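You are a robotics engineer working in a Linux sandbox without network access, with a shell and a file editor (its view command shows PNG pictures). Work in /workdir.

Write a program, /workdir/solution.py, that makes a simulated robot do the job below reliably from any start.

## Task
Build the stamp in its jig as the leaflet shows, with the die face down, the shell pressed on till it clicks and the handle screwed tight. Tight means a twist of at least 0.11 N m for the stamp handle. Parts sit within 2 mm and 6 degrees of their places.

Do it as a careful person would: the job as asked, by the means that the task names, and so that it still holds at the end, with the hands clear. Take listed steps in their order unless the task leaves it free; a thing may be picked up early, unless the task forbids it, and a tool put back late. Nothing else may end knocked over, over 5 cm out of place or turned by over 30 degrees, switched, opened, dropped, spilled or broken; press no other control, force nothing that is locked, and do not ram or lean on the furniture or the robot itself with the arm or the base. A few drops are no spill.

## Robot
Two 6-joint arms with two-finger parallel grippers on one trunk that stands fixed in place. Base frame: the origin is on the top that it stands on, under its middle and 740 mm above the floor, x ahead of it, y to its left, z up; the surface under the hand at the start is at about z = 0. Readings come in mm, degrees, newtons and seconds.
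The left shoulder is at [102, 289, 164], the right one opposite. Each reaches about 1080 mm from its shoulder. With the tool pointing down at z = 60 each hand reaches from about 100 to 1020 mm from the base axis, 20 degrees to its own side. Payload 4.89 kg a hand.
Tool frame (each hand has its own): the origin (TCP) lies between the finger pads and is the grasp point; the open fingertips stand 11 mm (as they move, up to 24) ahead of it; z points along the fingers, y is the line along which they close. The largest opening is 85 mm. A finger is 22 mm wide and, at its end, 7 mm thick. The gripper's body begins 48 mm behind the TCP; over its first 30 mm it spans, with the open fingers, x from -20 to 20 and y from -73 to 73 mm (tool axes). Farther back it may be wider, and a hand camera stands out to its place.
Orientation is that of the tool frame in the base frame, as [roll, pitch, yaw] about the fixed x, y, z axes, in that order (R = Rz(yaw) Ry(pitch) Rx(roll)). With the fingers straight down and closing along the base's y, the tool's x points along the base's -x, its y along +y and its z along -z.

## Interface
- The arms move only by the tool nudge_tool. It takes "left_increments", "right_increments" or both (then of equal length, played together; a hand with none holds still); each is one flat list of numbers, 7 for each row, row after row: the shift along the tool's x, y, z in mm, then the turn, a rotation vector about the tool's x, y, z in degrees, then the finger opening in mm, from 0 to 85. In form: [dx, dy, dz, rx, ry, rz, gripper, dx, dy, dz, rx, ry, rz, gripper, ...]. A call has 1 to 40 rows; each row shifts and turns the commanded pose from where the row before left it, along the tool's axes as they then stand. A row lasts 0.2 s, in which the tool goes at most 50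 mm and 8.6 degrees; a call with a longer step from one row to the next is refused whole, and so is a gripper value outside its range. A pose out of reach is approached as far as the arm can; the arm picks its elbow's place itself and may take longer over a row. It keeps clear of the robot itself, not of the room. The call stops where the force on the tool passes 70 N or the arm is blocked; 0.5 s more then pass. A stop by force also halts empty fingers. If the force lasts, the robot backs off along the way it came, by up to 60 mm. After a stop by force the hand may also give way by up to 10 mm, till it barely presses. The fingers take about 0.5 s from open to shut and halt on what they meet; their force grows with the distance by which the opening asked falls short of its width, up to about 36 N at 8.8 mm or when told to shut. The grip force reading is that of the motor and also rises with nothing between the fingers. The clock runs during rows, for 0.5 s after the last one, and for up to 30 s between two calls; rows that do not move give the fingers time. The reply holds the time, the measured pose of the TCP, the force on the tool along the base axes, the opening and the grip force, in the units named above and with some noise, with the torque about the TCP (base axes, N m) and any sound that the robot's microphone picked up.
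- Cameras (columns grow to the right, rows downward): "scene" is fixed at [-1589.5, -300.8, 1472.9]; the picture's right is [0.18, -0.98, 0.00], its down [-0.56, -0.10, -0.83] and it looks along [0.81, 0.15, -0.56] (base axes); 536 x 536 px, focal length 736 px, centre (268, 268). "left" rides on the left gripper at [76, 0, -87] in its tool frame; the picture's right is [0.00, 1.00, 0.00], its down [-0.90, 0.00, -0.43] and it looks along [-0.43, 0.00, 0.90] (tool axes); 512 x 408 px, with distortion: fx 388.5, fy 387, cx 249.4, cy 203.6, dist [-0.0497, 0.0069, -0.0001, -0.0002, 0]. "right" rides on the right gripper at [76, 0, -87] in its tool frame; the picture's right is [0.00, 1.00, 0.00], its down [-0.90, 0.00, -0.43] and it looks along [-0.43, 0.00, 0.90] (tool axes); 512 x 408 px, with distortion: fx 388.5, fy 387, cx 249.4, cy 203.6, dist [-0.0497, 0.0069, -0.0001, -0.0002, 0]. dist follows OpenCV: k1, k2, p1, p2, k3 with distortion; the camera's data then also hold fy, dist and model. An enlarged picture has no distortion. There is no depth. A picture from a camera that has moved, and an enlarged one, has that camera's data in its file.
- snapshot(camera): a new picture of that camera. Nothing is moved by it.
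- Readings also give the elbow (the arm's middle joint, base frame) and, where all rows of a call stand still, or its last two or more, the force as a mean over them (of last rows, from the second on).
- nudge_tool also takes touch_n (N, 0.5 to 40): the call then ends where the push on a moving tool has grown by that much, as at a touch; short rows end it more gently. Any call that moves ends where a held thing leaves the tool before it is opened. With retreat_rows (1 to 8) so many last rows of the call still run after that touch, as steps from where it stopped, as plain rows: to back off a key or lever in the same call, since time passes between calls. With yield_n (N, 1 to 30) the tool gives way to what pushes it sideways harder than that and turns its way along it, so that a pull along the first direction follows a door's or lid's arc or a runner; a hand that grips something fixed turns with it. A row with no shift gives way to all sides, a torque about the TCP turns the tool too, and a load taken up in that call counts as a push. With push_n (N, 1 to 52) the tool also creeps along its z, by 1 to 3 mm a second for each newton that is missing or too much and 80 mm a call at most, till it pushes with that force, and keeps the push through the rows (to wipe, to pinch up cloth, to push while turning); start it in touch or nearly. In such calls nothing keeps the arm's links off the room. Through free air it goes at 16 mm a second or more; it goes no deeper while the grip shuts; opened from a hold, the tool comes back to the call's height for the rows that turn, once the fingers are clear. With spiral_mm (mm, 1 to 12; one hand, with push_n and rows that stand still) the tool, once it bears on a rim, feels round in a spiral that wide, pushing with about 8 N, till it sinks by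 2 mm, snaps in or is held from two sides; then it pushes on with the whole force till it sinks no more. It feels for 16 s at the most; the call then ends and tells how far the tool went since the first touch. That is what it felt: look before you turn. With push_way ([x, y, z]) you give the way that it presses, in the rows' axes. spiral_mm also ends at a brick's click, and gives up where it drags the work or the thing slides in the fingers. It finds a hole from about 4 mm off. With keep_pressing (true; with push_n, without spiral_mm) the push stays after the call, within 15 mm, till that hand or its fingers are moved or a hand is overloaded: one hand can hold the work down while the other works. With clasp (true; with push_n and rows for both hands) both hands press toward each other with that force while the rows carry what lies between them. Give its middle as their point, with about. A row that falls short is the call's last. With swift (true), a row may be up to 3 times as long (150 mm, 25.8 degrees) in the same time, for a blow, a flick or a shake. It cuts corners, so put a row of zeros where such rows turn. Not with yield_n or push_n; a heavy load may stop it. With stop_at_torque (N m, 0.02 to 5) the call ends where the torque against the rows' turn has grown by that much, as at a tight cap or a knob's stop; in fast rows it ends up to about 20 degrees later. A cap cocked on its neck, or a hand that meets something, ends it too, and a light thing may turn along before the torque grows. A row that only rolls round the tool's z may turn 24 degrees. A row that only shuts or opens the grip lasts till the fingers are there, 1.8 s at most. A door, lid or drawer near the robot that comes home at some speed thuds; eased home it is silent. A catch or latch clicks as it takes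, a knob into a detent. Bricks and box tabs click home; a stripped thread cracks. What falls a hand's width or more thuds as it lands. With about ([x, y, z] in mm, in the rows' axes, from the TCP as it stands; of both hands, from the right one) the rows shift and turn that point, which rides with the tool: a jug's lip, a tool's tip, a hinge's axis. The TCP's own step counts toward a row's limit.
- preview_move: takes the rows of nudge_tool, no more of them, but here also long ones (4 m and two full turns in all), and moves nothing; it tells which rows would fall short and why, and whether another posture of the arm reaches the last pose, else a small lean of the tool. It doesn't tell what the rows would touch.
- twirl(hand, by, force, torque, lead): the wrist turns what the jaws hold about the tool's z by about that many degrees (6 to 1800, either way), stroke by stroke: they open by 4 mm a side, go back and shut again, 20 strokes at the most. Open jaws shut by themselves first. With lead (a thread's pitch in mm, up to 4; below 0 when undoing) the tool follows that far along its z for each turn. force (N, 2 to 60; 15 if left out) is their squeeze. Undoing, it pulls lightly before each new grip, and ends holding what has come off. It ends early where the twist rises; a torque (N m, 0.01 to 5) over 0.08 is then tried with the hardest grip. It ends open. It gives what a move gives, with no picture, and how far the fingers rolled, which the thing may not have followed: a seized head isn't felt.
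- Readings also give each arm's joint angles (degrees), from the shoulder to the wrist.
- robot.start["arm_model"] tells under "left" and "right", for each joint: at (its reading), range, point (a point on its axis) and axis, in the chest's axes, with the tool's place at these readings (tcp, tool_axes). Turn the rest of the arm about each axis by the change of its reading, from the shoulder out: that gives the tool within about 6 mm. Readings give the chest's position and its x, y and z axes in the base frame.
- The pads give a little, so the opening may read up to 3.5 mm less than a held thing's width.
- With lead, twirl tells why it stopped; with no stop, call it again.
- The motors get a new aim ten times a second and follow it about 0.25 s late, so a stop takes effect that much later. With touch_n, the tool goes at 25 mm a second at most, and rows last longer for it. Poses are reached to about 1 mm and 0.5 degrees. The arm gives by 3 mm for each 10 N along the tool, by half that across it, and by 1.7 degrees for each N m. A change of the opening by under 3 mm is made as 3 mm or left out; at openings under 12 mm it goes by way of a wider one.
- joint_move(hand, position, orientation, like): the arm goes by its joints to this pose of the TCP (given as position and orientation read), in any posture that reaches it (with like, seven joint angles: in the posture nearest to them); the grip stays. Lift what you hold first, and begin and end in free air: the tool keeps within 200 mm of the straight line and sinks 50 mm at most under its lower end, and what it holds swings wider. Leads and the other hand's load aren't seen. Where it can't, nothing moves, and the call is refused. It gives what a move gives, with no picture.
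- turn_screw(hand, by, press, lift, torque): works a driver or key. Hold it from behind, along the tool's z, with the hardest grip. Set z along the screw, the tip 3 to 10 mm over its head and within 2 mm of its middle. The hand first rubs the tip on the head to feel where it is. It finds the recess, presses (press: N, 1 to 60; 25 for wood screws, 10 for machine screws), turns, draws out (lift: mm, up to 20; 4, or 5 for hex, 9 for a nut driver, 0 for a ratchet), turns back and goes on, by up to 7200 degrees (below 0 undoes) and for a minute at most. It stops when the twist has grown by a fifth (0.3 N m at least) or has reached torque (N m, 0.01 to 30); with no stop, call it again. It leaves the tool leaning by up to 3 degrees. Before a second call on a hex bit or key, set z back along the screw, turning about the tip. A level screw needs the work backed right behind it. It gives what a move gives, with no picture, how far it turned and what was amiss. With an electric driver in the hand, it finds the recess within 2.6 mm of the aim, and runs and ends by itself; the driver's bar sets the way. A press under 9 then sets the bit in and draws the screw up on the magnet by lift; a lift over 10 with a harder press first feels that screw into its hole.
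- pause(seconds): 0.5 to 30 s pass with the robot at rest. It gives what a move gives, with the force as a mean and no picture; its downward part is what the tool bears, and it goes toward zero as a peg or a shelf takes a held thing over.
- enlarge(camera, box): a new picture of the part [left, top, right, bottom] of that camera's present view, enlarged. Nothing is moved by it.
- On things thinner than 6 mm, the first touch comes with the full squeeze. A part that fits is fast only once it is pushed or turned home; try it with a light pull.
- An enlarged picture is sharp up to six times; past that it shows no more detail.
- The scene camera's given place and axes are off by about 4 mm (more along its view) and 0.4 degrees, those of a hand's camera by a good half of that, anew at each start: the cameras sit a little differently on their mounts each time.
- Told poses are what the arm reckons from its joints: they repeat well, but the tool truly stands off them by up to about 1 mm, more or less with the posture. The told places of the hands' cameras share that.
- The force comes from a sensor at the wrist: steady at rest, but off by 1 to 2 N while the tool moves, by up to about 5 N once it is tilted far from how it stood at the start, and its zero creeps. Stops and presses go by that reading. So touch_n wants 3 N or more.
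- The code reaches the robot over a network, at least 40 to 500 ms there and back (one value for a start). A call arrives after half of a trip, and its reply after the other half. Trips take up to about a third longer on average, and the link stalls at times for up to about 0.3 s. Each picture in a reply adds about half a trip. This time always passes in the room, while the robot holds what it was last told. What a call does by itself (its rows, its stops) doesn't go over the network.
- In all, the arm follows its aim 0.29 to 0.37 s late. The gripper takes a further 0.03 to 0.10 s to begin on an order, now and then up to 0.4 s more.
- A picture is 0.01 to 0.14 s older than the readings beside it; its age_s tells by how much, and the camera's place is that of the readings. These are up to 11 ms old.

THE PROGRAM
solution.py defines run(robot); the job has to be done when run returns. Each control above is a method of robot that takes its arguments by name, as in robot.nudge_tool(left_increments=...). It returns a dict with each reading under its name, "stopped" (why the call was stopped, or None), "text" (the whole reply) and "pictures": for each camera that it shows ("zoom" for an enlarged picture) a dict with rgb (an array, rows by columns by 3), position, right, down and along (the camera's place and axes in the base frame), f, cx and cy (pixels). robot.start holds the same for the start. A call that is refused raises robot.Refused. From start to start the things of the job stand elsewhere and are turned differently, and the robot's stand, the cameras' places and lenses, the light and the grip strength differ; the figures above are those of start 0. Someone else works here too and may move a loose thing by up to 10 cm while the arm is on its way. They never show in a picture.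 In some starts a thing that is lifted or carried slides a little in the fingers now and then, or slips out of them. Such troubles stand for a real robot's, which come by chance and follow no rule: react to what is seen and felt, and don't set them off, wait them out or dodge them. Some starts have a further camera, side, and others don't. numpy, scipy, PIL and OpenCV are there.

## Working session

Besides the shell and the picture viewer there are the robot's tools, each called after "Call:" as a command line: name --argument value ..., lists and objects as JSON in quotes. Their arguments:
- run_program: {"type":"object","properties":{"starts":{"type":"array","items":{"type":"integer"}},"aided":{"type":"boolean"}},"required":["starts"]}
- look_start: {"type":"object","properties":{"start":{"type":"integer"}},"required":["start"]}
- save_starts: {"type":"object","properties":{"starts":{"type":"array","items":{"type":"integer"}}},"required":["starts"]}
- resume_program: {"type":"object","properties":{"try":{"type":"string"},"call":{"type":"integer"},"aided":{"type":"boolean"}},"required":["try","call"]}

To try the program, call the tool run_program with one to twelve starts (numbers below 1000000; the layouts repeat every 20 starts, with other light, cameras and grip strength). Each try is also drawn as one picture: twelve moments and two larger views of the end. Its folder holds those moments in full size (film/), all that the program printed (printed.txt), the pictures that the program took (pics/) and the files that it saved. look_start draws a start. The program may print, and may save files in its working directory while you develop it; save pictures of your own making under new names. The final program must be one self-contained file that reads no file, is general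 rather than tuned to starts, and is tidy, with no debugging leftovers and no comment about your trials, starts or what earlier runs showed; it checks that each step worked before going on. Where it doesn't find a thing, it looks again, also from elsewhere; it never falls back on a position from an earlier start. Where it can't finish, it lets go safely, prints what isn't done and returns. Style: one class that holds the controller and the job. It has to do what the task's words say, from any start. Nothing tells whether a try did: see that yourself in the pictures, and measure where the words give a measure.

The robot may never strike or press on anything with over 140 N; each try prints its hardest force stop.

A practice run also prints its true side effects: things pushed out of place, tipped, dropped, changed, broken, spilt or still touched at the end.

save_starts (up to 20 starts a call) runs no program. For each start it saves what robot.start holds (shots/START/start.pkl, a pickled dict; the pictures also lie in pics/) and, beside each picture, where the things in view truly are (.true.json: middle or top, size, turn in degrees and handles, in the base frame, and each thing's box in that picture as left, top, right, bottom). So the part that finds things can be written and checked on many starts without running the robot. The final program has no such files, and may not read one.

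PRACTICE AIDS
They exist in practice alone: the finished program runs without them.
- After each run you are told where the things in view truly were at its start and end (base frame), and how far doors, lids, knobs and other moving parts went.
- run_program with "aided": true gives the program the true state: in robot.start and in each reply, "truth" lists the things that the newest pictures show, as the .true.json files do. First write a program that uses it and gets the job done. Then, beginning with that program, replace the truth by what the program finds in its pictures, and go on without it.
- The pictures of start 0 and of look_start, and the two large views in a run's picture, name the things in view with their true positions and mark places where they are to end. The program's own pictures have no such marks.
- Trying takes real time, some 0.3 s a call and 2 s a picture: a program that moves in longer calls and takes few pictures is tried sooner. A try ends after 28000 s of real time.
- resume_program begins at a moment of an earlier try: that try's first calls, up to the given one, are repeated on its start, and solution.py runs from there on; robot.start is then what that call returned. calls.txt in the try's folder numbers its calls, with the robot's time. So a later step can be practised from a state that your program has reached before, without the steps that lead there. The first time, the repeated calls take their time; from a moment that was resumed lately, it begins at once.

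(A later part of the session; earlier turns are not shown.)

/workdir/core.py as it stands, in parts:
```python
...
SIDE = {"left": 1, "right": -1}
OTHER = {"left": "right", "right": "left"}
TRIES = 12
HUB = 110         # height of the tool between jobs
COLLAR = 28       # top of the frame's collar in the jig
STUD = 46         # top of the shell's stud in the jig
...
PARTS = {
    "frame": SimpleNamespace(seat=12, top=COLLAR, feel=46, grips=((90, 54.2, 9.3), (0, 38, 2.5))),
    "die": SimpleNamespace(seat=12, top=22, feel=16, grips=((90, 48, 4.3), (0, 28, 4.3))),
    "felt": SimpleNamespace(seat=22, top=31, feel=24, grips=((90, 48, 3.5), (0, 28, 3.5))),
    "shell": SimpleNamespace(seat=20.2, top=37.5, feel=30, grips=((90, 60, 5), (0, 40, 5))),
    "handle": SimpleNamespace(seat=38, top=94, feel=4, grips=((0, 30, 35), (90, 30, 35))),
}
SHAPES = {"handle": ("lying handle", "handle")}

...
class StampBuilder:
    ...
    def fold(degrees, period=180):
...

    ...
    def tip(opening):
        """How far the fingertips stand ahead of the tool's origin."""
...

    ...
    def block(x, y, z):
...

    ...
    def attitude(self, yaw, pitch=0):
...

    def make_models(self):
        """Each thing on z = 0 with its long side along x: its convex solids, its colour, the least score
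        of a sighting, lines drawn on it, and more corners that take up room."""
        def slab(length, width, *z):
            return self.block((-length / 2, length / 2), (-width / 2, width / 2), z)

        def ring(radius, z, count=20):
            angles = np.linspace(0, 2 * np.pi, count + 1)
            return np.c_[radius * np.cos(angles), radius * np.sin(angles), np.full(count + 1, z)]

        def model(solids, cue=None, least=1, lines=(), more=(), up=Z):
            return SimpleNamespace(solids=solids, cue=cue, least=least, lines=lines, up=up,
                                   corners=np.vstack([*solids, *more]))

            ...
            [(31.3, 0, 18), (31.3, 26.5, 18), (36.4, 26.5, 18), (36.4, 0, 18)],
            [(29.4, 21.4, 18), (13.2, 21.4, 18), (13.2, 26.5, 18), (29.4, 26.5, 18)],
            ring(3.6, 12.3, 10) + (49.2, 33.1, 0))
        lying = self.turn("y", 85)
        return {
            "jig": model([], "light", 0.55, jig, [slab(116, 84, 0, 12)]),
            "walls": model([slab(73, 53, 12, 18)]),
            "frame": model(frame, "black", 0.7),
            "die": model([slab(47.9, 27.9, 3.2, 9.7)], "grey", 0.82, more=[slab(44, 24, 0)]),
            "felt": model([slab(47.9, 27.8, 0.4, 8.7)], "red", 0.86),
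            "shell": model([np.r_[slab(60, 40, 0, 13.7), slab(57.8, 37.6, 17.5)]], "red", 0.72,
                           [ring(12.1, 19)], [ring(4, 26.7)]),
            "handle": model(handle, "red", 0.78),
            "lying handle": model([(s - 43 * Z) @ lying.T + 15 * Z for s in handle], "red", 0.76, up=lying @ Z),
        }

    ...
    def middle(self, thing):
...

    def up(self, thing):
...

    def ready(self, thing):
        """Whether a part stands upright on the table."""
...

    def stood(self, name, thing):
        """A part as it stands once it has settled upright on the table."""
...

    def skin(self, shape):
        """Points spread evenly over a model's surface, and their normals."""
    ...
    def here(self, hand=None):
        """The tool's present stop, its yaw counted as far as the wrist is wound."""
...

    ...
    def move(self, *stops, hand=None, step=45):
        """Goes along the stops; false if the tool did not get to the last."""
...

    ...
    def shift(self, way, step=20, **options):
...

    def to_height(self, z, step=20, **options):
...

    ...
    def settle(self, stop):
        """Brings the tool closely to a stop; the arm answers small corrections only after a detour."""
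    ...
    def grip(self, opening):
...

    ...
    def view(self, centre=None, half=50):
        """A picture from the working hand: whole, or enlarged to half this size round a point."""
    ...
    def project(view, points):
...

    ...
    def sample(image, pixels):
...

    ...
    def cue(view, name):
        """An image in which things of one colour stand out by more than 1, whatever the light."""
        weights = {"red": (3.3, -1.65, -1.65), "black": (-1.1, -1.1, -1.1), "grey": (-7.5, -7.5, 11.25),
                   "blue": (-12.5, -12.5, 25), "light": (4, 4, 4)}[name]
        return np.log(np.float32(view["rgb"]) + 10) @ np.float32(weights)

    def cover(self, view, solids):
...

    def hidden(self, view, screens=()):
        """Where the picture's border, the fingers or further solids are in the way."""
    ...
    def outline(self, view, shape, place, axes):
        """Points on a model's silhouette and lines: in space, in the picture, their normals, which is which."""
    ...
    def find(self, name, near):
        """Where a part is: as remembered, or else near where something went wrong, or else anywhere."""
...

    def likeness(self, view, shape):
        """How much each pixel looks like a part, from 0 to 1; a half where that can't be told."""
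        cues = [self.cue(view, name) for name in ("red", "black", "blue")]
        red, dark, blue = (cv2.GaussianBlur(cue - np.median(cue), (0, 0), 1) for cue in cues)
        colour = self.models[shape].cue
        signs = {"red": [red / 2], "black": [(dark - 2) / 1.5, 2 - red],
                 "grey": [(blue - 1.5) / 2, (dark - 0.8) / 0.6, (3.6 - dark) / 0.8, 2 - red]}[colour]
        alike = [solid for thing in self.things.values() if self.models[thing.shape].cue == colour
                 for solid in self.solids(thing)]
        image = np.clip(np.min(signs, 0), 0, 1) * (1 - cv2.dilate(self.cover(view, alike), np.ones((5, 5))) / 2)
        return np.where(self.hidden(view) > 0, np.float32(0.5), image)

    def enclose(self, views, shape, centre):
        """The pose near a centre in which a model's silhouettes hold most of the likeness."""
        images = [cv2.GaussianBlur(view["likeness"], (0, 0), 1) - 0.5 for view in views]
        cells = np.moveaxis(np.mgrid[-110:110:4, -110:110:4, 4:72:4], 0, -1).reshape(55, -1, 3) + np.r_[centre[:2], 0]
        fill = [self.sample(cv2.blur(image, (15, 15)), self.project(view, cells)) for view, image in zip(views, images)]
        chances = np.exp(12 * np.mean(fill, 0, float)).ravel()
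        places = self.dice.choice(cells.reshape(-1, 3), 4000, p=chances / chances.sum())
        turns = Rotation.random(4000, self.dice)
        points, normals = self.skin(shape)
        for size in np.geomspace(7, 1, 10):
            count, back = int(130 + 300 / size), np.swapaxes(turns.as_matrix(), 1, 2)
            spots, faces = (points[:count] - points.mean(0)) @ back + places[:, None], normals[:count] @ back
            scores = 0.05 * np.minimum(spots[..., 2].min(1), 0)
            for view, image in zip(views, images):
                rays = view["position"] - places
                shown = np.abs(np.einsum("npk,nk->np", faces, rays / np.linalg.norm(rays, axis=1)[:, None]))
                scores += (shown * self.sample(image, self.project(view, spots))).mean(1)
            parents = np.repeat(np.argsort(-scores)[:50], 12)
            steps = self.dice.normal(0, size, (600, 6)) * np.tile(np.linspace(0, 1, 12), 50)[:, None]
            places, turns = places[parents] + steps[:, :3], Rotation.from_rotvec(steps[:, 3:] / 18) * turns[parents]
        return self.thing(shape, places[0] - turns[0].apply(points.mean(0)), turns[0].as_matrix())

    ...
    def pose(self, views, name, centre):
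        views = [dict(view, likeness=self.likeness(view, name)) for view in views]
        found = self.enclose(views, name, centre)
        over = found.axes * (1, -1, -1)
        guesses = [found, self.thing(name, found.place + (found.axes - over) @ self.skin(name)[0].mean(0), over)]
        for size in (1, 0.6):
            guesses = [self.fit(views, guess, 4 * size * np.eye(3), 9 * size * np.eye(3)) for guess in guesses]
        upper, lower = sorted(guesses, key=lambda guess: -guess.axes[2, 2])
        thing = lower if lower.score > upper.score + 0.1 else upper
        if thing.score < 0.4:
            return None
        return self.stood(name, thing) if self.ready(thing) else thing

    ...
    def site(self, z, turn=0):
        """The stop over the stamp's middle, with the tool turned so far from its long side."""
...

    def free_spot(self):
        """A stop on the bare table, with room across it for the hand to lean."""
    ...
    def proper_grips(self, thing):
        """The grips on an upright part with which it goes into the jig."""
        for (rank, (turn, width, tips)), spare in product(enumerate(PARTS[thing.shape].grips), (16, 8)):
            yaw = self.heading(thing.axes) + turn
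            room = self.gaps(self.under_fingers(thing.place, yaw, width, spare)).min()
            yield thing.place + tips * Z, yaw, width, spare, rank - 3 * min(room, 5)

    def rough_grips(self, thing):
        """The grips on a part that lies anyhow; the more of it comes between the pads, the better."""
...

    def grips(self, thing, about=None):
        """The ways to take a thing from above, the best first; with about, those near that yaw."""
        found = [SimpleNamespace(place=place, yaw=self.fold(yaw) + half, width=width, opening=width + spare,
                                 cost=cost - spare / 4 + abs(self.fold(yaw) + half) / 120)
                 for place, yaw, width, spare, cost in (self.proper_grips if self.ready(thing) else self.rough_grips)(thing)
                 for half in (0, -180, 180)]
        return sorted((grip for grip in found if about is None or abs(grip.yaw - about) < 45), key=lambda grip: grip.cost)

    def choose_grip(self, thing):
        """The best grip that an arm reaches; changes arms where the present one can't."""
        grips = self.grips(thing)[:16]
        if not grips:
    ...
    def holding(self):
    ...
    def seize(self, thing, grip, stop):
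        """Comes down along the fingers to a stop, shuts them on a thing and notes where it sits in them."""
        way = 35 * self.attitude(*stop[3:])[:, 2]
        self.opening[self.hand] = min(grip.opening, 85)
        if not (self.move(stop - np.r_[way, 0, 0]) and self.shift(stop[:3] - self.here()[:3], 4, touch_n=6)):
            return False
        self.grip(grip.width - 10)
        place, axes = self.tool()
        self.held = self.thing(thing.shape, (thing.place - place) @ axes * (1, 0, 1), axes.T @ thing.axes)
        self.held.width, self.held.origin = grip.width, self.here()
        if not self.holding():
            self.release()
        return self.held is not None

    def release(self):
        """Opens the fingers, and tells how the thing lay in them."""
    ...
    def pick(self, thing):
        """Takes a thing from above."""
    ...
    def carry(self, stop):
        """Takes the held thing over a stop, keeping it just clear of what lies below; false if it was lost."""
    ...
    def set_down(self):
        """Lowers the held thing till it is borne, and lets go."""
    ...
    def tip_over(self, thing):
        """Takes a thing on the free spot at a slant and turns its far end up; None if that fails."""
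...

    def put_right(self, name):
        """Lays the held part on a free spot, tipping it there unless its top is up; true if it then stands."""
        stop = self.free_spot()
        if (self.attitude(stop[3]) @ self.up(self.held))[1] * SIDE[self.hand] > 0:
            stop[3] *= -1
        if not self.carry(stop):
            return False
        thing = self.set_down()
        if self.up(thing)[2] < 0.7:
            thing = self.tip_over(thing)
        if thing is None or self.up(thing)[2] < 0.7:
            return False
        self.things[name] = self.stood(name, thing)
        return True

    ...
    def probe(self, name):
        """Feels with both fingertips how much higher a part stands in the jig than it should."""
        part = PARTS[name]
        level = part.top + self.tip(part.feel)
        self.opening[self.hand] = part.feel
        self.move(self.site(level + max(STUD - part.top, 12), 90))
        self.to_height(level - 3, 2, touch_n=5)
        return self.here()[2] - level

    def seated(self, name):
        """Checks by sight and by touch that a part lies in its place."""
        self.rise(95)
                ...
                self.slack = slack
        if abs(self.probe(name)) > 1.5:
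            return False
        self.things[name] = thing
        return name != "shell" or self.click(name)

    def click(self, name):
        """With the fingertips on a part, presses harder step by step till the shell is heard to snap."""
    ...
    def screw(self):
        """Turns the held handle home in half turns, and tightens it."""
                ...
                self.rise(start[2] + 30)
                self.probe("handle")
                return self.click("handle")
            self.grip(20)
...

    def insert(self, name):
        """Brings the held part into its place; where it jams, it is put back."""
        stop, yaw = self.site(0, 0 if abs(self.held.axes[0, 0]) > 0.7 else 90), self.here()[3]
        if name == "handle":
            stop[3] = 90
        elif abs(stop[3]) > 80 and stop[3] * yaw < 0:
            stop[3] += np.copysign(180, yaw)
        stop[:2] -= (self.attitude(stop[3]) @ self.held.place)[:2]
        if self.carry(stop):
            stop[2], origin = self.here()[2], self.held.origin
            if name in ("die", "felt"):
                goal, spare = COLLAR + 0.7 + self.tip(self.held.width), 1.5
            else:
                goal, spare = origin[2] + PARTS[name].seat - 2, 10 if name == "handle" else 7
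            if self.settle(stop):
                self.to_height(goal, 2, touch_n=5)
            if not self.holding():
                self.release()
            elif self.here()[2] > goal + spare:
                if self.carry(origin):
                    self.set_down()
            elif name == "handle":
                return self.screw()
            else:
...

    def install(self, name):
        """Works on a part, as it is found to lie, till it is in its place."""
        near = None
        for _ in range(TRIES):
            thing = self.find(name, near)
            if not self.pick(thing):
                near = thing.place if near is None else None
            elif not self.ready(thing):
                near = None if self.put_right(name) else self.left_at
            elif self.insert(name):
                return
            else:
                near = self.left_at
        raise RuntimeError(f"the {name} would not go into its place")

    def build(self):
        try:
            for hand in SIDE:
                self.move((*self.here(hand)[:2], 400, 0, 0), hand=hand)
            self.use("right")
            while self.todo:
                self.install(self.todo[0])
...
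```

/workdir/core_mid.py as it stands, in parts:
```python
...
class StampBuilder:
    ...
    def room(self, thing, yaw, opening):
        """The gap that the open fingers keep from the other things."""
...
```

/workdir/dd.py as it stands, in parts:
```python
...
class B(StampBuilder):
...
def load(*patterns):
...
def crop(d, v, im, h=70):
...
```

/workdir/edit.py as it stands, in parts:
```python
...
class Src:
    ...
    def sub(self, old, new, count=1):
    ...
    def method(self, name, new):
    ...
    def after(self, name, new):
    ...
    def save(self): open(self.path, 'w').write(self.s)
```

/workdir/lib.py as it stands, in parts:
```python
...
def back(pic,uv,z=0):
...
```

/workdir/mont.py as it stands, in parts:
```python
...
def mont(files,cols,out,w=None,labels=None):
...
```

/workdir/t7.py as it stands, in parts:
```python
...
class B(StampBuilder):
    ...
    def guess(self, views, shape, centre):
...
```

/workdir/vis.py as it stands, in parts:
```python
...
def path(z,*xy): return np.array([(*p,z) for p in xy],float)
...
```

View /tmp/m.png

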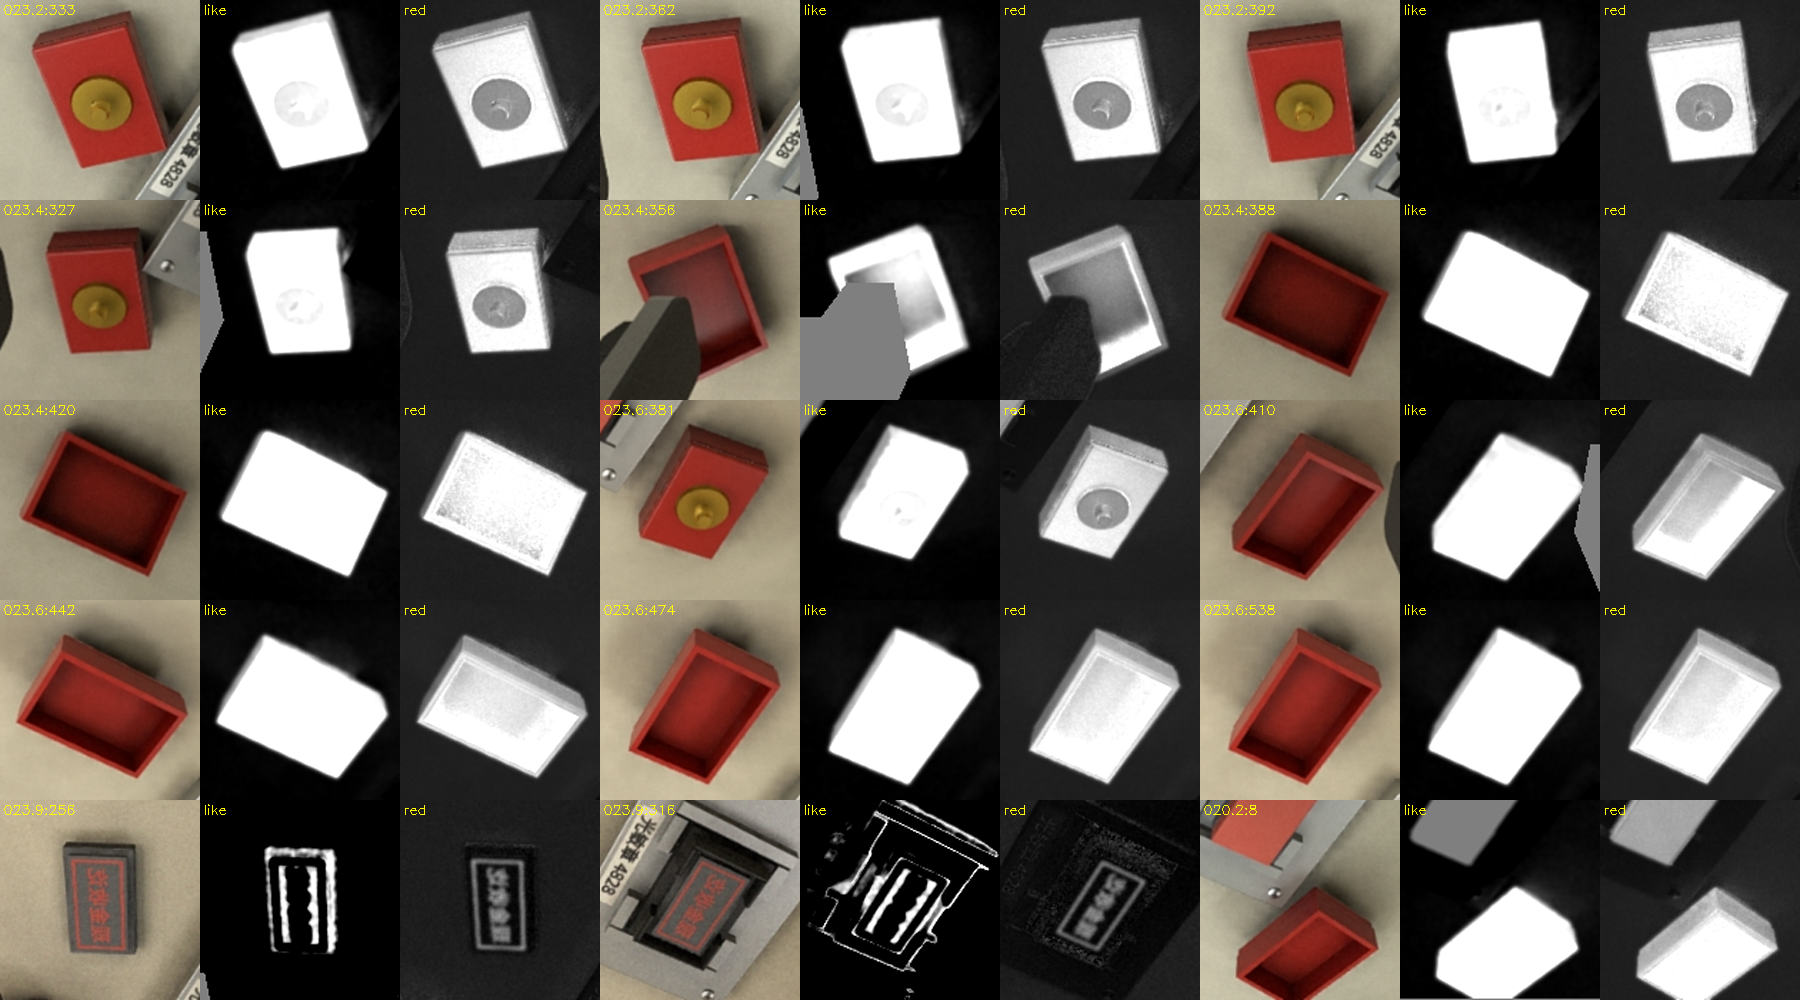

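```bash
cd /workdir && python3 - <<'E'
from dd import *
d=load('runs/023_start5')[0]; b=B(); b.things=d['things']
ims=[]
for v in d['views']:
    im=v['rgb'][...,::-1].copy()
    for r,z in ((20,0),(40,0),(60,0),(80,0),(20,100)):
        a=np.linspace(0,6.3,60); P=b.project(v,np.c_[r*np.cos(a),r*np.sin(a),a*0+z])
        for p in P: cv2.circle(im,tuple(int(c) for c in p),1,(0,255,0),-1)
    ims.append(im)
for v in d['views']: ims.append(cv2.cvtColor(np.uint8(255*b.likeness(v,'frame')),8))
mont(ims,len(d['views']),'/tmp/m.png',380)
E
```

```text
(no output)
```

View /tmp/m.png

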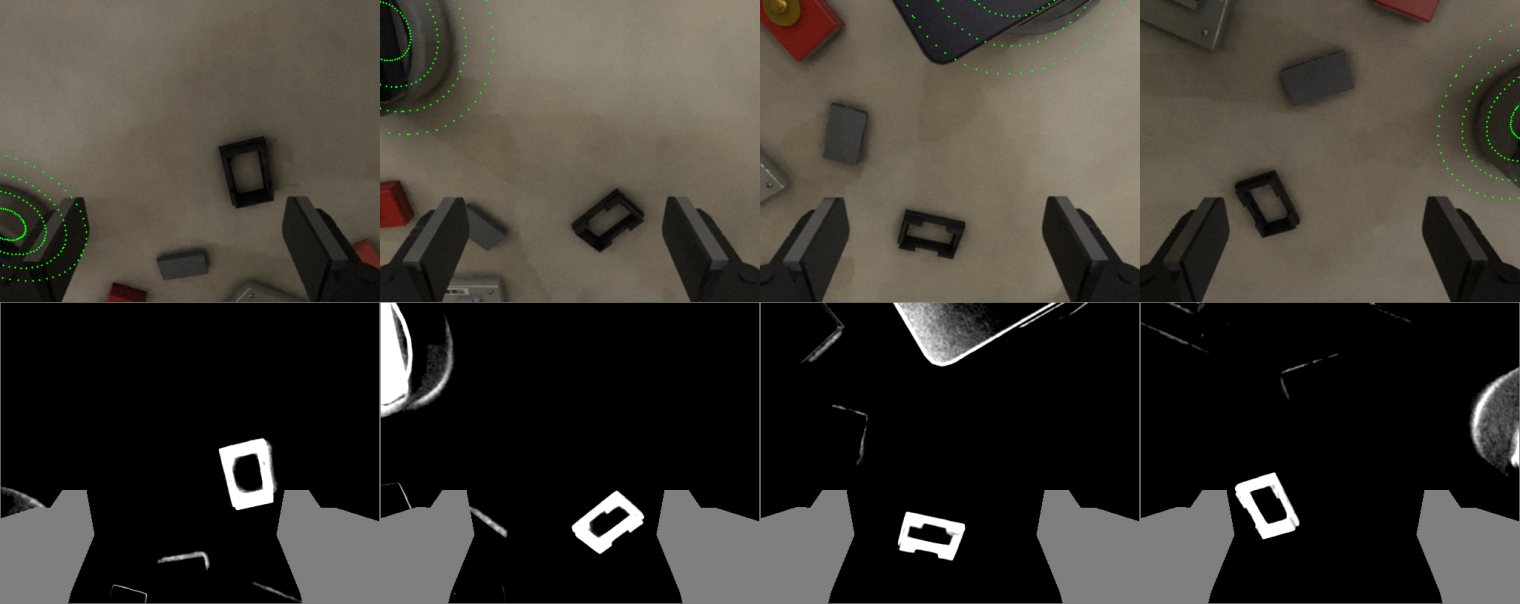

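```bash
cd /workdir && cat > /tmp/e4.py <<'EOF'
import sys; sys.path.insert(0, '/workdir')
from edit import Src
S = Src()
S.sub('''SHAPES = {''', '''STANDS = np.array([(0, 0, 0), (60, 420, 0), (60, -420, 0)])    # the robot's mast and its arms' feet
SHAPES = {''')
S.sub('''        def model(solids, cue=None, least=1, lines=(), more=(), up=Z):
            return SimpleNamespace(solids=solids, cue=cue, least=least, lines=lines, up=up,
''', '''        def model(solids, cue=None, least=1, lines=(), more=(), up=Z, badge=None):
            return SimpleNamespace(solids=solids, cue=cue, least=least, lines=lines, up=up, badge=badge,
''')
S.sub('''of a sighting, lines drawn on it, and more corners that take up room."""''', '''of a sighting, lines drawn on it, more corners that take up room, and the colour in the middle
        of its top (1) or underside (-1) that tells the two apart."""''')
S.sub('more=[slab(44, 24, 0)])', 'more=[slab(44, 24, 0)], badge=("red", -1))')
S.sub('[ring(4, 26.7)])', '[ring(4, 26.7)], badge=("gold", 1))')
S.sub('''"light": (4, 4, 4)}''', '''"gold": (0, 1.2, -1.2), "light": (4, 4, 4)}''')
S.sub('''        image = np.clip(np.min(signs, 0), 0, 1) * (1 - cv2.dilate(self.cover(view, alike), np.ones((5, 5))) / 2)
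''', '''        image = np.clip(np.min(signs, 0), 0, 1)
        if shape == "die":
            printed = cv2.dilate(red, np.ones((7, 7))) > 0.6
            image = np.where(printed, cv2.morphologyEx(image, cv2.MORPH_CLOSE, np.ones((21, 21))), image)
        image *= 1 - cv2.dilate(self.cover(view, alike), np.ones((5, 5))) / 2
''')
S.sub('''        images = [cv2.GaussianBlur(view["likeness"], (0, 0), 1) - 0.5 for view in views]
''', '''        def blurred(size):
            return [np.pad(cv2.blur(view["likeness"] - 0.5, (size, size))[1:-1, 1:-1], 1) for view in views]

''')
S.sub('''        fill = [self.sample(cv2.blur(image, (15, 15)), self.project(view, cells)) for view, image in zip(views, images)]
        chances = np.exp(12 * np.mean(fill, 0, float)).ravel()
''', '''        fill = [self.sample(image, self.project(view, cells)) for view, image in zip(views, blurred(15))]
        clear = np.linalg.norm((cells[..., None, :] - STANDS)[..., :2], axis=-1).min(-1) > 85
        chances = (np.exp(12 * np.mean(fill, 0, float)) * clear).ravel()
''')
S.sub('''        points, normals = self.skin(shape)
''', '''        (points, normals), images = self.skin(shape), blurred(3)
''')
S.after('enclose', '''
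    def facing(self, view, thing):
        """1 if the face that a view shows of a part is the one that its pose says, -1 if not, else 0."""
        model, ray = self.models[thing.shape], view["position"] - thing.place
        slope = thing.axes[:, 2] @ ray / np.linalg.norm(ray)
        if not model.badge or abs(slope) < 0.4:
            return 0
        height = np.vstack(model.solids)[:, 2].max() * (slope > 0)
        pixels = self.project(view, self.block(range(-8, 9), range(-4, 5), [height]) @ thing.axes.T + thing.place)
        if self.sample(self.hidden(view), [pixels]).any():
            return 0
        image = self.cue(view, model.badge[0])
        view.setdefault("dbg", []).append(round(float(self.sample(image, [pixels]).mean() - np.median(image)), 2))
        return np.sign(slope * model.badge[1] * (self.sample(image, [pixels]).mean() - np.median(image) - 0.45))
''')
S.sub('''        upper, lower = sorted(guesses, key=lambda guess: -guess.axes[2, 2])
        thing = lower if lower.score > upper.score + 0.1 else upper
''', '''        thing = max(guesses, key=lambda guess: guess.score + guess.axes[2, 2] / 25
                    + np.mean([self.facing(view, guess) for view in views]) / 2)
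        self.dbg = guesses, views
''')
S.save()
EOF
python3 /tmp/e4.py && cat > t8.py <<'E'
from dd import *
import time
from multiprocessing import Pool
def one(d):
    b = B(); b.things = d['things']; t = d['true']
    r = b.pose(d['views'], d['name'], d['centre']); G, V = b.dbg
    g = r if r is not None and hasattr(r, 'score') else max(G, key=lambda g: g.score)
    q = r or g
    tilt = np.degrees(np.arccos(np.clip(q.axes[2, 2], -1, 1))); err = b.middle(q) - t['centre']
    if d['name'] == 'felt': t['tilt'] = min(t['tilt'], 180 - t['tilt'])
    bad = r is None or np.abs(err).max() > 3 or abs(tilt - t['tilt']) > 7
    v = d['views'][min(1, len(V) - 1)]; im = v['rgb'][..., ::-1].copy()
    for u in b.outline(v, q.shape, q.place, q.axes)[1]: cv2.circle(im, tuple(int(c) for c in u * 16), 8, (0, 255, 0), -1, cv2.LINE_AA, 4)
    return bad, f"{d['id']:10} {d['name']:6} {'NONE' if r is None else ''} s {G[0].score:.2f}/{G[1].score:.2f} err {np.round(err).astype(int)} tilt {tilt:.0f}/{t['tilt']} {[v['dbg'][0] for v in V if 'dbg' in v]}", crop(d, v, im), crop(d, v, cv2.cvtColor(np.uint8(255 * V[1]['likeness']), 8))
if __name__ == '__main__':
    D = load(*sys.argv[2:]); cv2.setNumThreads(1)
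    with Pool(4) as p: R = p.map(one, D)
    for bad, line, *_ in R:
        if bad or sys.argv[1] in line or sys.argv[1] == 'all': print('BAD' if bad else '   ', line)
    print(sum(r[0] for r in R), 'bad of', len(R))
    mont([im for r in R if r[0] for im in r[2:]] or [R[0][2]], 8, '/tmp/m.png', 220, [r[1][:10] for r in R if r[0] for _ in (0, 1)] or None)
E
nproc; OMP_NUM_THREADS=1 OPENBLAS_NUM_THREADS=1 python3 t8.py all 'runs/023_*' 'runs/020_*'
```

```text
2
    023.2:070  frame   s 0.68/0.43 err [ 2  1 -1] tilt 19/18 []
    023.2:111  frame   s 0.78/0.44 err [ 1  1 -2] tilt 24/23 []
    023.2:173  die     s 0.74/0.74 err [ 1  1 -1] tilt 41/40 [-0.38, -0.37, -0.36, -0.36, -0.37]
    023.2:215  die     s 0.69/0.69 err [ 1  1 -1] tilt 43/41 [-0.37, -0.36, -0.35, -0.36, -0.36]
    023.2:273  felt    s 0.86/0.86 err [1 1 0] tilt 17/16 []
    023.2:333  shell   s 0.72/0.69 err [ 0  1 -1] tilt 0/0 [0.89, 0.98, 0.99, 1.04, 1.04]
    023.2:362  shell   s 0.71/0.68 err [ 1  1 -1] tilt 0/0 [0.83, 0.98, 0.98, 1.04, 1.01]
    023.2:392  shell   s 0.74/0.70 err [ 1  0 -1] tilt 0/0 [0.89, 1.01, 1.0, 1.11, 1.01]
    023.2:500  handle  s 0.91/0.31 err [1 0 0] tilt 86/86 []
BAD 023.4:064  frame  NONE s 0.00/0.00 err [ 151 -137   72] tilt 103/0 []
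BAD 023.4:122  frame  NONE s 0.00/0.00 err [ -78 -135   48] tilt 119/0 []
BAD 023.4:169  die     s 0.55/0.54 err [0 0 1] tilt 17/0 [-0.37, -0.35, -0.35, -0.34, -0.36]
BAD 023.4:211  die     s 0.57/0.57 err [ 0  1 -1] tilt 16/0 [-0.36, -0.34, -0.34, -0.35, -0.35]
    023.4:268  felt    s 0.85/0.85 err [0 0 0] tilt 21/21 []
    023.4:327  shell   s 0.70/0.67 err [ 0  1 -1] tilt 0/0 [0.86, 0.99, 0.97, 1.03, 0.99]
    023.4:356  shell   s 0.67/0.65 err [0 0 0] tilt 150/149 [0.04, 0.06, 0.16]
    023.4:388  shell   s 0.61/0.60 err [0 0 0] tilt 149/149 [0.01, 0.14, 0.15, 0.05, 0.05]
    023.4:420  shell   s 0.62/0.59 err [0 0 0] tilt 149/149 [0.02, 0.13, 0.16, 0.02, 0.08]
    023.5:057  frame   s 0.51/0.81 err [0 1 0] tilt 0/0 []
    023.6:067  frame   s 0.61/0.41 err [ 1  0 -1] tilt 9/9 []
    023.6:108  frame   s 0.55/0.38 err [ 1  0 -1] tilt 10/9 []
    023.6:142  frame   s 0.83/0.52 err [ 1 -1  0] tilt 0/0 []
    023.6:221  die     s 0.67/0.67 err [ 0 -1  0] tilt 27/26 [-0.34, -0.33, -0.3, -0.31, -0.32]
    023.6:263  die     s 0.66/0.66 err [ 1 -1 -1] tilt 40/38 [-0.34, -0.33, -0.32, -0.31]
    023.6:322  felt    s 0.87/0.87 err [ 1 -1 -1] tilt 38/41 []
    023.6:381  shell   s 0.68/0.68 err [ 1  0 -1] tilt 0/0 [0.99, 1.02, 1.01, 1.13, 1.01]
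    023.6:410  shell   s 0.68/0.67 err [1 0 0] tilt 179/180 [-0.05, 0.05, 0.12, 0.13, 0.09]
    023.6:442  shell   s 0.70/0.69 err [0 0 0] tilt 179/179 [-0.08, 0.02, -0.03, 0.12, 0.07]
    023.6:474  shell   s 0.70/0.67 err [0 0 0] tilt 180/180 [-0.09, 0.03, 0.07, 0.13, 0.07]
    023.6:538  shell   s 0.69/0.67 err [1 0 0] tilt 179/180 [-0.09, 0.03, 0.07, 0.13, 0.07]
    023.8:067  frame   s 0.52/0.38 err [ 1 -1 -1] tilt 8/9 []
BAD 023.8:108  frame  NONE s 0.00/0.00 err [ -86 -130   66] tilt 66/0 []
BAD 023.8:160  die     s 0.58/0.59 err [-1 -2  2] tilt 43/34 [-0.34, -0.33, -0.36]
BAD 023.8:219  die     s 0.51/0.51 err [ 0 -2  1] tilt 44/32 [-0.33, -0.34, -0.33, -0.34]
    023.8:261  die     s 0.67/0.66 err [ 0 -1 -1] tilt 2/0 [-0.34, -0.33, -0.31, -0.32, -0.32]
BAD 023.8:310  die     s 0.42/0.42 err [0 3 4] tilt 16/0 [-0.35, -0.34, -0.34, -0.34, -0.34]
    023.9:070  frame   s 0.62/0.42 err [ 1  0 -1] tilt 9/9 []
    023.9:111  frame   s 0.65/0.44 err [ 0 -1 -2] tilt 18/18 []
BAD 023.9:171  die     s 0.51/0.52 err [1 0 3] tilt 18/0 [-0.38, -0.34, -0.35, -0.36, -0.35]
BAD 023.9:256  die     s 0.46/0.45 err [1 1 1] tilt 168/180 [0.56, 0.81, 1.11, 1.22, 1.02]
BAD 023.9:316  die    NONE s 0.36/0.36 err [ 0 -3  6] tilt 163/180 [0.86, 0.88, 0.86, 1.11, 1.05]
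    020.2:0    frame   s 0.64/0.43 err [ 1  1 -1] tilt 1/0 []
    020.2:1    frame   s 0.30/0.58 err [ 1  1 -2] tilt 6/6 []
    020.2:2    die     s 0.69/0.68 err [ 1  0 -1] tilt 26/23 [-0.35, -0.33, -0.31]
    020.2:3    die     s 0.70/0.70 err [ 1  1 -1] tilt 35/32 [-0.32, -0.29, -0.31]
BAD 020.2:4    die     s 0.44/0.45 err [2 2 0] tilt 34/12 [-0.38, -0.37, -0.37, -0.36, -0.38]
    020.2:5    die     s 0.66/0.67 err [0 0 0] tilt 5/6 [-0.35, -0.34, -0.32, -0.33, -0.35]
    020.2:6    felt    s 0.97/0.98 err [ 1  1 -1] tilt 31/31 []
    020.2:7    felt    s 0.94/0.95 err [1 1 0] tilt 16/16 []
    020.2:8    shell   s 0.64/0.62 err [1 1 0] tilt 179/180 [0.12, 0.08, 0.12, 0.07]
    020.4:0    frame   s 0.37/0.68 err [ 1  0 -1] tilt 15/15 []
    020.4:1    frame   s 0.54/0.32 err [ 0  1 -2] tilt 1/0 []
    020.4:2    die     s 0.66/0.66 err [0 0 1] tilt 3/0 [-0.37, -0.35, -0.35, -0.34, -0.35]
    020.4:3    die     s 0.53/0.53 err [-1  0 -1] tilt 47/49 [-0.31, -0.28, -0.31]
    020.4:4    die     s 0.54/0.55 err [-1 -1  3] tilt 18/14 [-0.35, -0.33, -0.32, -0.33, -0.35]
    020.5:0    frame   s 0.69/0.40 err [ 0  1 -1] tilt 18/18 []
    020.5:1    die     s 0.53/0.53 err [0 0 2] tilt 18/14 [-0.39, -0.39, -0.39, -0.39, -0.39]
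    020.6:0    frame   s 0.43/0.68 err [ 1  0 -1] tilt 15/14 []
12 bad of 58
```

```bash
cd /workdir && cat > /tmp/e5.py <<'EOF'
import sys; sys.path.insert(0, '/workdir')
from edit import Src
S = Src()
S.sub('''[np.pad(cv2.blur(view["likeness"] - 0.5, (size, size))[1:-1, 1:-1], 1) for view in views]''',
'''[np.pad(cv2.blur(view["likeness"], (size, size))[1:-1, 1:-1], 1, constant_values=0.2) - 0.5 for view in views]''')
S.method('likeness', '''
    def likeness(self, view, shape):
        """How much each pixel looks like a part, from 0 to 1; a half where that can't be told."""
        def taken(colour):
            solids = [solid for thing in self.things.values() if self.models[thing.shape].cue == colour
                      for solid in self.solids(thing)]
            return cv2.dilate(self.cover(view, solids), np.ones((5, 5)))

        cues = [self.cue(view, name) for name in ("red", "black", "blue")]
        red, dark, blue = (cv2.GaussianBlur(cue - np.median(cue), (0, 0), 1) for cue in cues)
        if shape == "frame":
            image = np.clip(np.minimum((dark - 2) / 1.5, 2 - red), 0, 1)
        elif shape == "die":
            image = np.clip(np.min([(blue - 1.5) / 2, (dark - 0.8) / 0.6, 2 - red], 0), 0, 1)
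            image *= 1 - taken("black") * np.clip((dark - 2.8) / 0.8, 0, 1) * FR
            printed = cv2.dilate(red, np.ones((7, 7))) > 0.6
            image = np.where(printed, cv2.morphologyEx(image, cv2.MORPH_CLOSE, np.ones((21, 21))), image)
        else:
            image = np.clip(red / 2, 0, 1) * (1 - taken("red") / 2)
        return np.where(self.hidden(view) > 0, np.float32(0.5), image)
''')
S.sub('TRIES = 12', 'import os; FR = float(os.environ.get("FR", 1))\nTRIES = 12')
S.save()
EOF
python3 /tmp/e5.py; sed -i 's/D = load(\*sys.argv\[2:\]); /D = [d for d in load(*sys.argv[2:]) if sys.argv[1] in ("all", "bad", d["name"])]; /; s/Pool(4)/Pool(2)/' t8.py; export OMP_NUM_THREADS=1 OPENBLAS_NUM_THREADS=1; for f in 0.6 1; do FR=$f python3 t8.py die 'runs/023_*' 'runs/020_*' | cut -c1-70 > /tmp/o$f; done; paste /tmp/o0.6 /tmp/o1 | sed -e 's/\[-0[^\t]*//g'
```

```text
    023.2:173  die     s 0.73/0.73 err [ 1  1 -1] tilt 41/40 	    023.2:173  die     s 0.73/0.73 err [ 1  1 -1] tilt 41/40 
    023.2:215  die     s 0.68/0.68 err [ 1  1 -1] tilt 43/41 	    023.2:215  die     s 0.68/0.68 err [ 1  1 -1] tilt 43/41 
    023.4:169  die     s 0.58/0.58 err [ 1  1 -2] tilt 4/0 	    023.4:169  die     s 0.58/0.58 err [ 1  1 -2] tilt 3/0 
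BAD 023.4:211  die     s 0.62/0.63 err [ 0  1 -2] tilt 8/0 	BAD 023.4:211  die     s 0.62/0.62 err [ 0  1 -2] tilt 9/0 
    023.6:221  die     s 0.69/0.69 err [ 0 -1 -1] tilt 27/26 	    023.6:221  die     s 0.69/0.68 err [ 0 -1 -1] tilt 27/26 
    023.6:263  die     s 0.65/0.65 err [ 1 -1 -1] tilt 39/38 	    023.6:263  die     s 0.64/0.64 err [ 1 -1 -1] tilt 39/38 
BAD 023.8:160  die     s 0.57/0.57 err [-1 -2  2] tilt 43/34 	BAD 023.8:160  die     s 0.57/0.57 err [-1 -2  2] tilt 43/34 
BAD 023.8:219  die     s 0.51/0.51 err [ 0 -2  1] tilt 46/32 	BAD 023.8:219  die     s 0.50/0.51 err [ 0 -2  1] tilt 45/32 
    023.8:261  die     s 0.67/0.67 err [ 0 -1 -1] tilt 3/0 	    023.8:261  die     s 0.66/0.66 err [ 0 -1 -1] tilt 3/0 
BAD 023.8:310  die     s 0.46/0.46 err [ 0 -1  3] tilt 18/0 	BAD 023.8:310  die     s 0.42/0.43 err [0 3 4] tilt 16/0 
    023.9:171  die     s 0.59/0.59 err [0 0 0] tilt 0/0 	    023.9:171  die     s 0.59/0.59 err [0 0 0] tilt 0/0 
BAD 023.9:256  die     s 0.45/0.44 err [0 0 2] tilt 170/180 [0.84, 0.9	BAD 023.9:256  die     s 0.48/0.45 err [0 0 2] tilt 170/180 [0.64, 0.8
BAD 023.9:316  die    NONE s 0.40/0.40 err [0 2 3] tilt 165/180 [0.7, 	BAD 023.9:316  die    NONE s 0.31/0.31 err [-1  2  0] tilt 17/180 [0.6
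    020.2:2    die     s 0.68/0.68 err [ 1  0 -1] tilt 24/23 	    020.2:2    die     s 0.68/0.68 err [ 1  0 -1] tilt 24/23 
    020.2:3    die     s 0.68/0.68 err [ 1  1 -1] tilt 34/32 	    020.2:3    die     s 0.67/0.67 err [ 1  1 -1] tilt 34/32 
    020.2:4    die     s 0.56/0.56 err [0 1 1] tilt 10/12 	    020.2:4    die     s 0.54/0.54 err [0 1 1] tilt 14/12 
    020.2:5    die     s 0.57/0.56 err [ 0  0 -1] tilt 10/6 	    020.2:5    die     s 0.55/0.55 err [0 1 0] tilt 12/6 
    020.4:2    die     s 0.64/0.63 err [0 0 0] tilt 2/0 	    020.4:2    die     s 0.62/0.61 err [0 0 0] tilt 2/0 
    020.4:3    die     s 0.57/0.57 err [-1  0 -1] tilt 48/49 	    020.4:3    die     s 0.57/0.56 err [-1  0 -1] tilt 48/49 
    020.4:4    die     s 0.57/0.57 err [-1  0  1] tilt 15/14 	    020.4:4    die     s 0.53/0.54 err [-1 -1  2] tilt 16/14 
    020.5:1    die     s 0.54/0.53 err [0 0 1] tilt 17/14 	    020.5:1    die     s 0.50/0.51 err [0 1 1] tilt 18/14 
6 bad of 21	6 bad of 21
```

View /tmp/m.png

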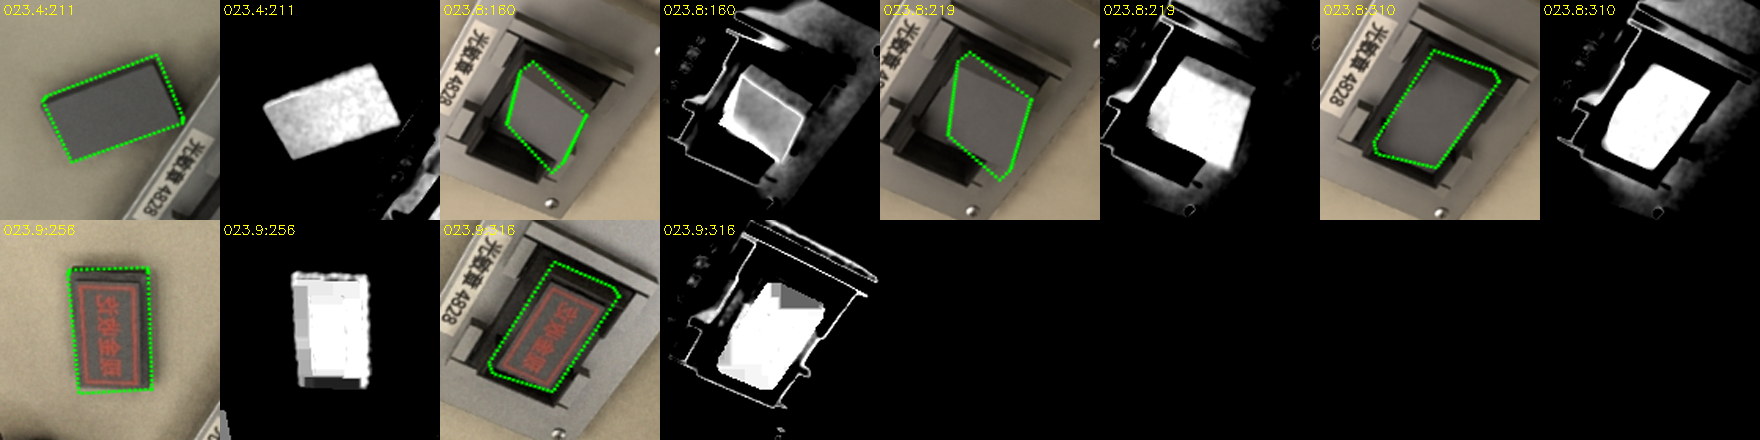

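```bash
cd /workdir && cat > /tmp/e6.py <<'EOF'
import sys; sys.path.insert(0, '/workdir')
from edit import Src
S = Src()
S.sub('import os; FR = float(os.environ.get("FR", 1))\n', '')
S.sub('np.clip((dark - 2.8) / 0.8, 0, 1) * FR', 'np.clip(dark - 2.8, 0, 0.6)')
S.sub('''        view.setdefault("dbg", []).append(round(float(self.sample(image, [pixels]).mean() - np.median(image)), 2))\n''', '')
S.sub('''        self.dbg = guesses, views\n''', '')
S.sub('''        return np.sign(slope * model.badge[1] * (self.sample(image, [pixels]).mean() - np.median(image) - 0.45))''',
'''        shown = self.sample(image, [pixels]).mean() - np.median(image) > 0.45
        return 1 if shown == (slope * model.badge[1] > 0) else -1''')
S.sub('if thing.score < 0.4:', 'if thing.score < 0.35:')
S.sub('''            yield thing.place + tips * Z, yaw, width, spare, rank - 3 * min(room, 5)''',
'''            if room > 1:
                yield thing.place + tips * Z, yaw, width, spare, rank - 3 * min(room, 5)''')
S.method('grips', '''
    def grips(self, thing, about=None):
        """The ways to take a thing from above, the best first; with about, those near that yaw."""
        proper = list(self.proper_grips(thing)) if self.ready(thing) else []
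        found = [SimpleNamespace(place=place, yaw=turned, width=width, opening=width + spare, proper=bool(proper),
                                 cost=cost - spare / 4 + abs(turned) / 120)
                 for place, yaw, width, spare, cost in proper or self.rough_grips(thing)
                 for turned in self.fold(yaw) + np.array([0, -180, 180])
                 if abs(turned) < 200 and (about is None or abs(turned - about) < 45)]
        return sorted(found, key=lambda grip: grip.cost)
''')
S.sub('self.held.width, self.held.origin = grip.width, self.here()', 'self.held.width, self.held.proper, self.held.origin = grip.width, grip.proper, self.here()')
S.sub('''        self.move(self.site(level + max(STUD - part.top, 12), 90))
        self.to_height(level - 3, 2, touch_n=5)''', '''        self.move(self.site(level + max(STUD + 8 - part.top, 12), 90))
        self.to_height(level - 3, 2, touch_n=5)''')
S.sub('''        if abs(self.probe(name)) > 1.5:
            return False
        self.things[name] = thing
''', '''        excess = self.probe(name)
        if 1.5 < excess < 10:
            self.shift(-3 * Z, 1)
            excess = self.probe(name)
        if abs(excess) > 1.5:
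            return False
        self.things[name] = thing
''')
S.sub('''                self.probe("handle")
                return self.click("handle")''', '''                self.probe("handle")
                return self.click("handle")''')
S.method('insert', '''
    def insert(self, name):
        """Lowers the held part into its place and keeps hold of it; where it jams, it is put back."""
        stop, origin = self.site(0, 0 if abs(self.held.axes[0, 0]) > 0.7 else 90), self.held.origin
        if name == "handle":
            stop[3] = 90
        elif abs(stop[3]) > 80 and stop[3] * origin[3] < 0:
            stop[3] += np.copysign(180, origin[3])
        stop[:2] -= (self.attitude(stop[3]) @ self.held.place)[:2]
        if name in ("die", "felt"):
            goal, spare = COLLAR + 0.7 + self.tip(self.held.width), 1.5
        else:
            goal, spare = origin[2] + PARTS[name].seat - 2, 10 if name == "handle" else 7
        if not self.carry(stop):
            return
        stop[2] = self.here()[2]
        if self.settle(stop):
            self.to_height(goal, 2, touch_n=5)
        if not self.holding():
            self.release()
        elif self.here()[2] > goal + spare and self.carry(origin):
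            self.set_down()
''')
S.method('install', '''
    def install(self, name):
        """Works on a part, as it is found to lie, till it is in its place."""
        near = None
        for _ in range(TRIES):
            thing = self.find(name, near)
            self.left_at = self.middle(thing)
            picked = self.pick(thing)
            if picked and self.held.proper:
                self.insert(name)
            elif picked:
                self.put_right(name)
            if self.held and name == "handle":
                return self.screw()
            if self.held:
                self.release()
            if name != "handle" and np.hypot(*(self.left_at - self.site(0)[:3])[:2]) < 45 and self.seated(name):
                return
            near = self.left_at if name not in self.things and (picked or near is None) else None
        raise RuntimeError(f"the {name} would not go into its place")
''')
S.method('put_right', '''
    def put_right(self, name):
        """Lays the held part on a free spot, and tips it there unless its top is up."""
        stop = self.free_spot()
        if (self.attitude(stop[3]) @ self.up(self.held))[1] * SIDE[self.hand] > 0:
            stop[3] *= -1
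        thing = self.set_down() if self.carry(stop) else None
        if thing and self.up(thing)[2] < 0.7:
            thing = self.tip_over(thing)
        if thing and self.up(thing)[2] > 0.7:
            self.things[name] = self.stood(name, thing)
''')
S.save()
EOF
python3 /tmp/e6.py; sed -i 's/r = b.pose(d\[.views.\], d\[.name.\], d\[.centre.\]); G, V = b.dbg/G = []; V = []; f = b.fit\n    def fit(v, *a): G.append(f(v, *a)); V[:] = v; return G[-1]\n    b.fit = fit; r = b.pose(d["views"], d["name"], d["centre"]); G = G[-2:]/' t8.py; export OMP_NUM_THREADS=1 OPENBLAS_NUM_THREADS=1; python3 t8.py bad 'runs/023_*' 'runs/020_*' | cut -c1-80
(cat core.py; echo "SEED = 0; DROPS = dict(frame=2, die=2, felt=1, shell=2, handle=1)"; cat drop2.py dev.py) > solution.py
```

```text
BAD 023.4:211  die     s 0.62/0.63 err [ 0  1 -2] tilt 8/0 []
BAD 023.8:160  die     s 0.57/0.57 err [-1 -2  2] tilt 43/34 []
BAD 023.8:219  die     s 0.52/0.51 err [ 0 -2  1] tilt 46/32 []
BAD 023.8:310  die     s 0.47/0.44 err [0 3 3] tilt 15/0 []
BAD 023.9:070  frame   s 0.32/0.39 err [ 0  1 -2] tilt 20/9 []
BAD 023.9:256  die     s 0.45/0.44 err [0 0 1] tilt 172/180 []
BAD 023.9:316  die     s 0.40/0.39 err [0 2 3] tilt 165/180 []
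7 bad of 58
```

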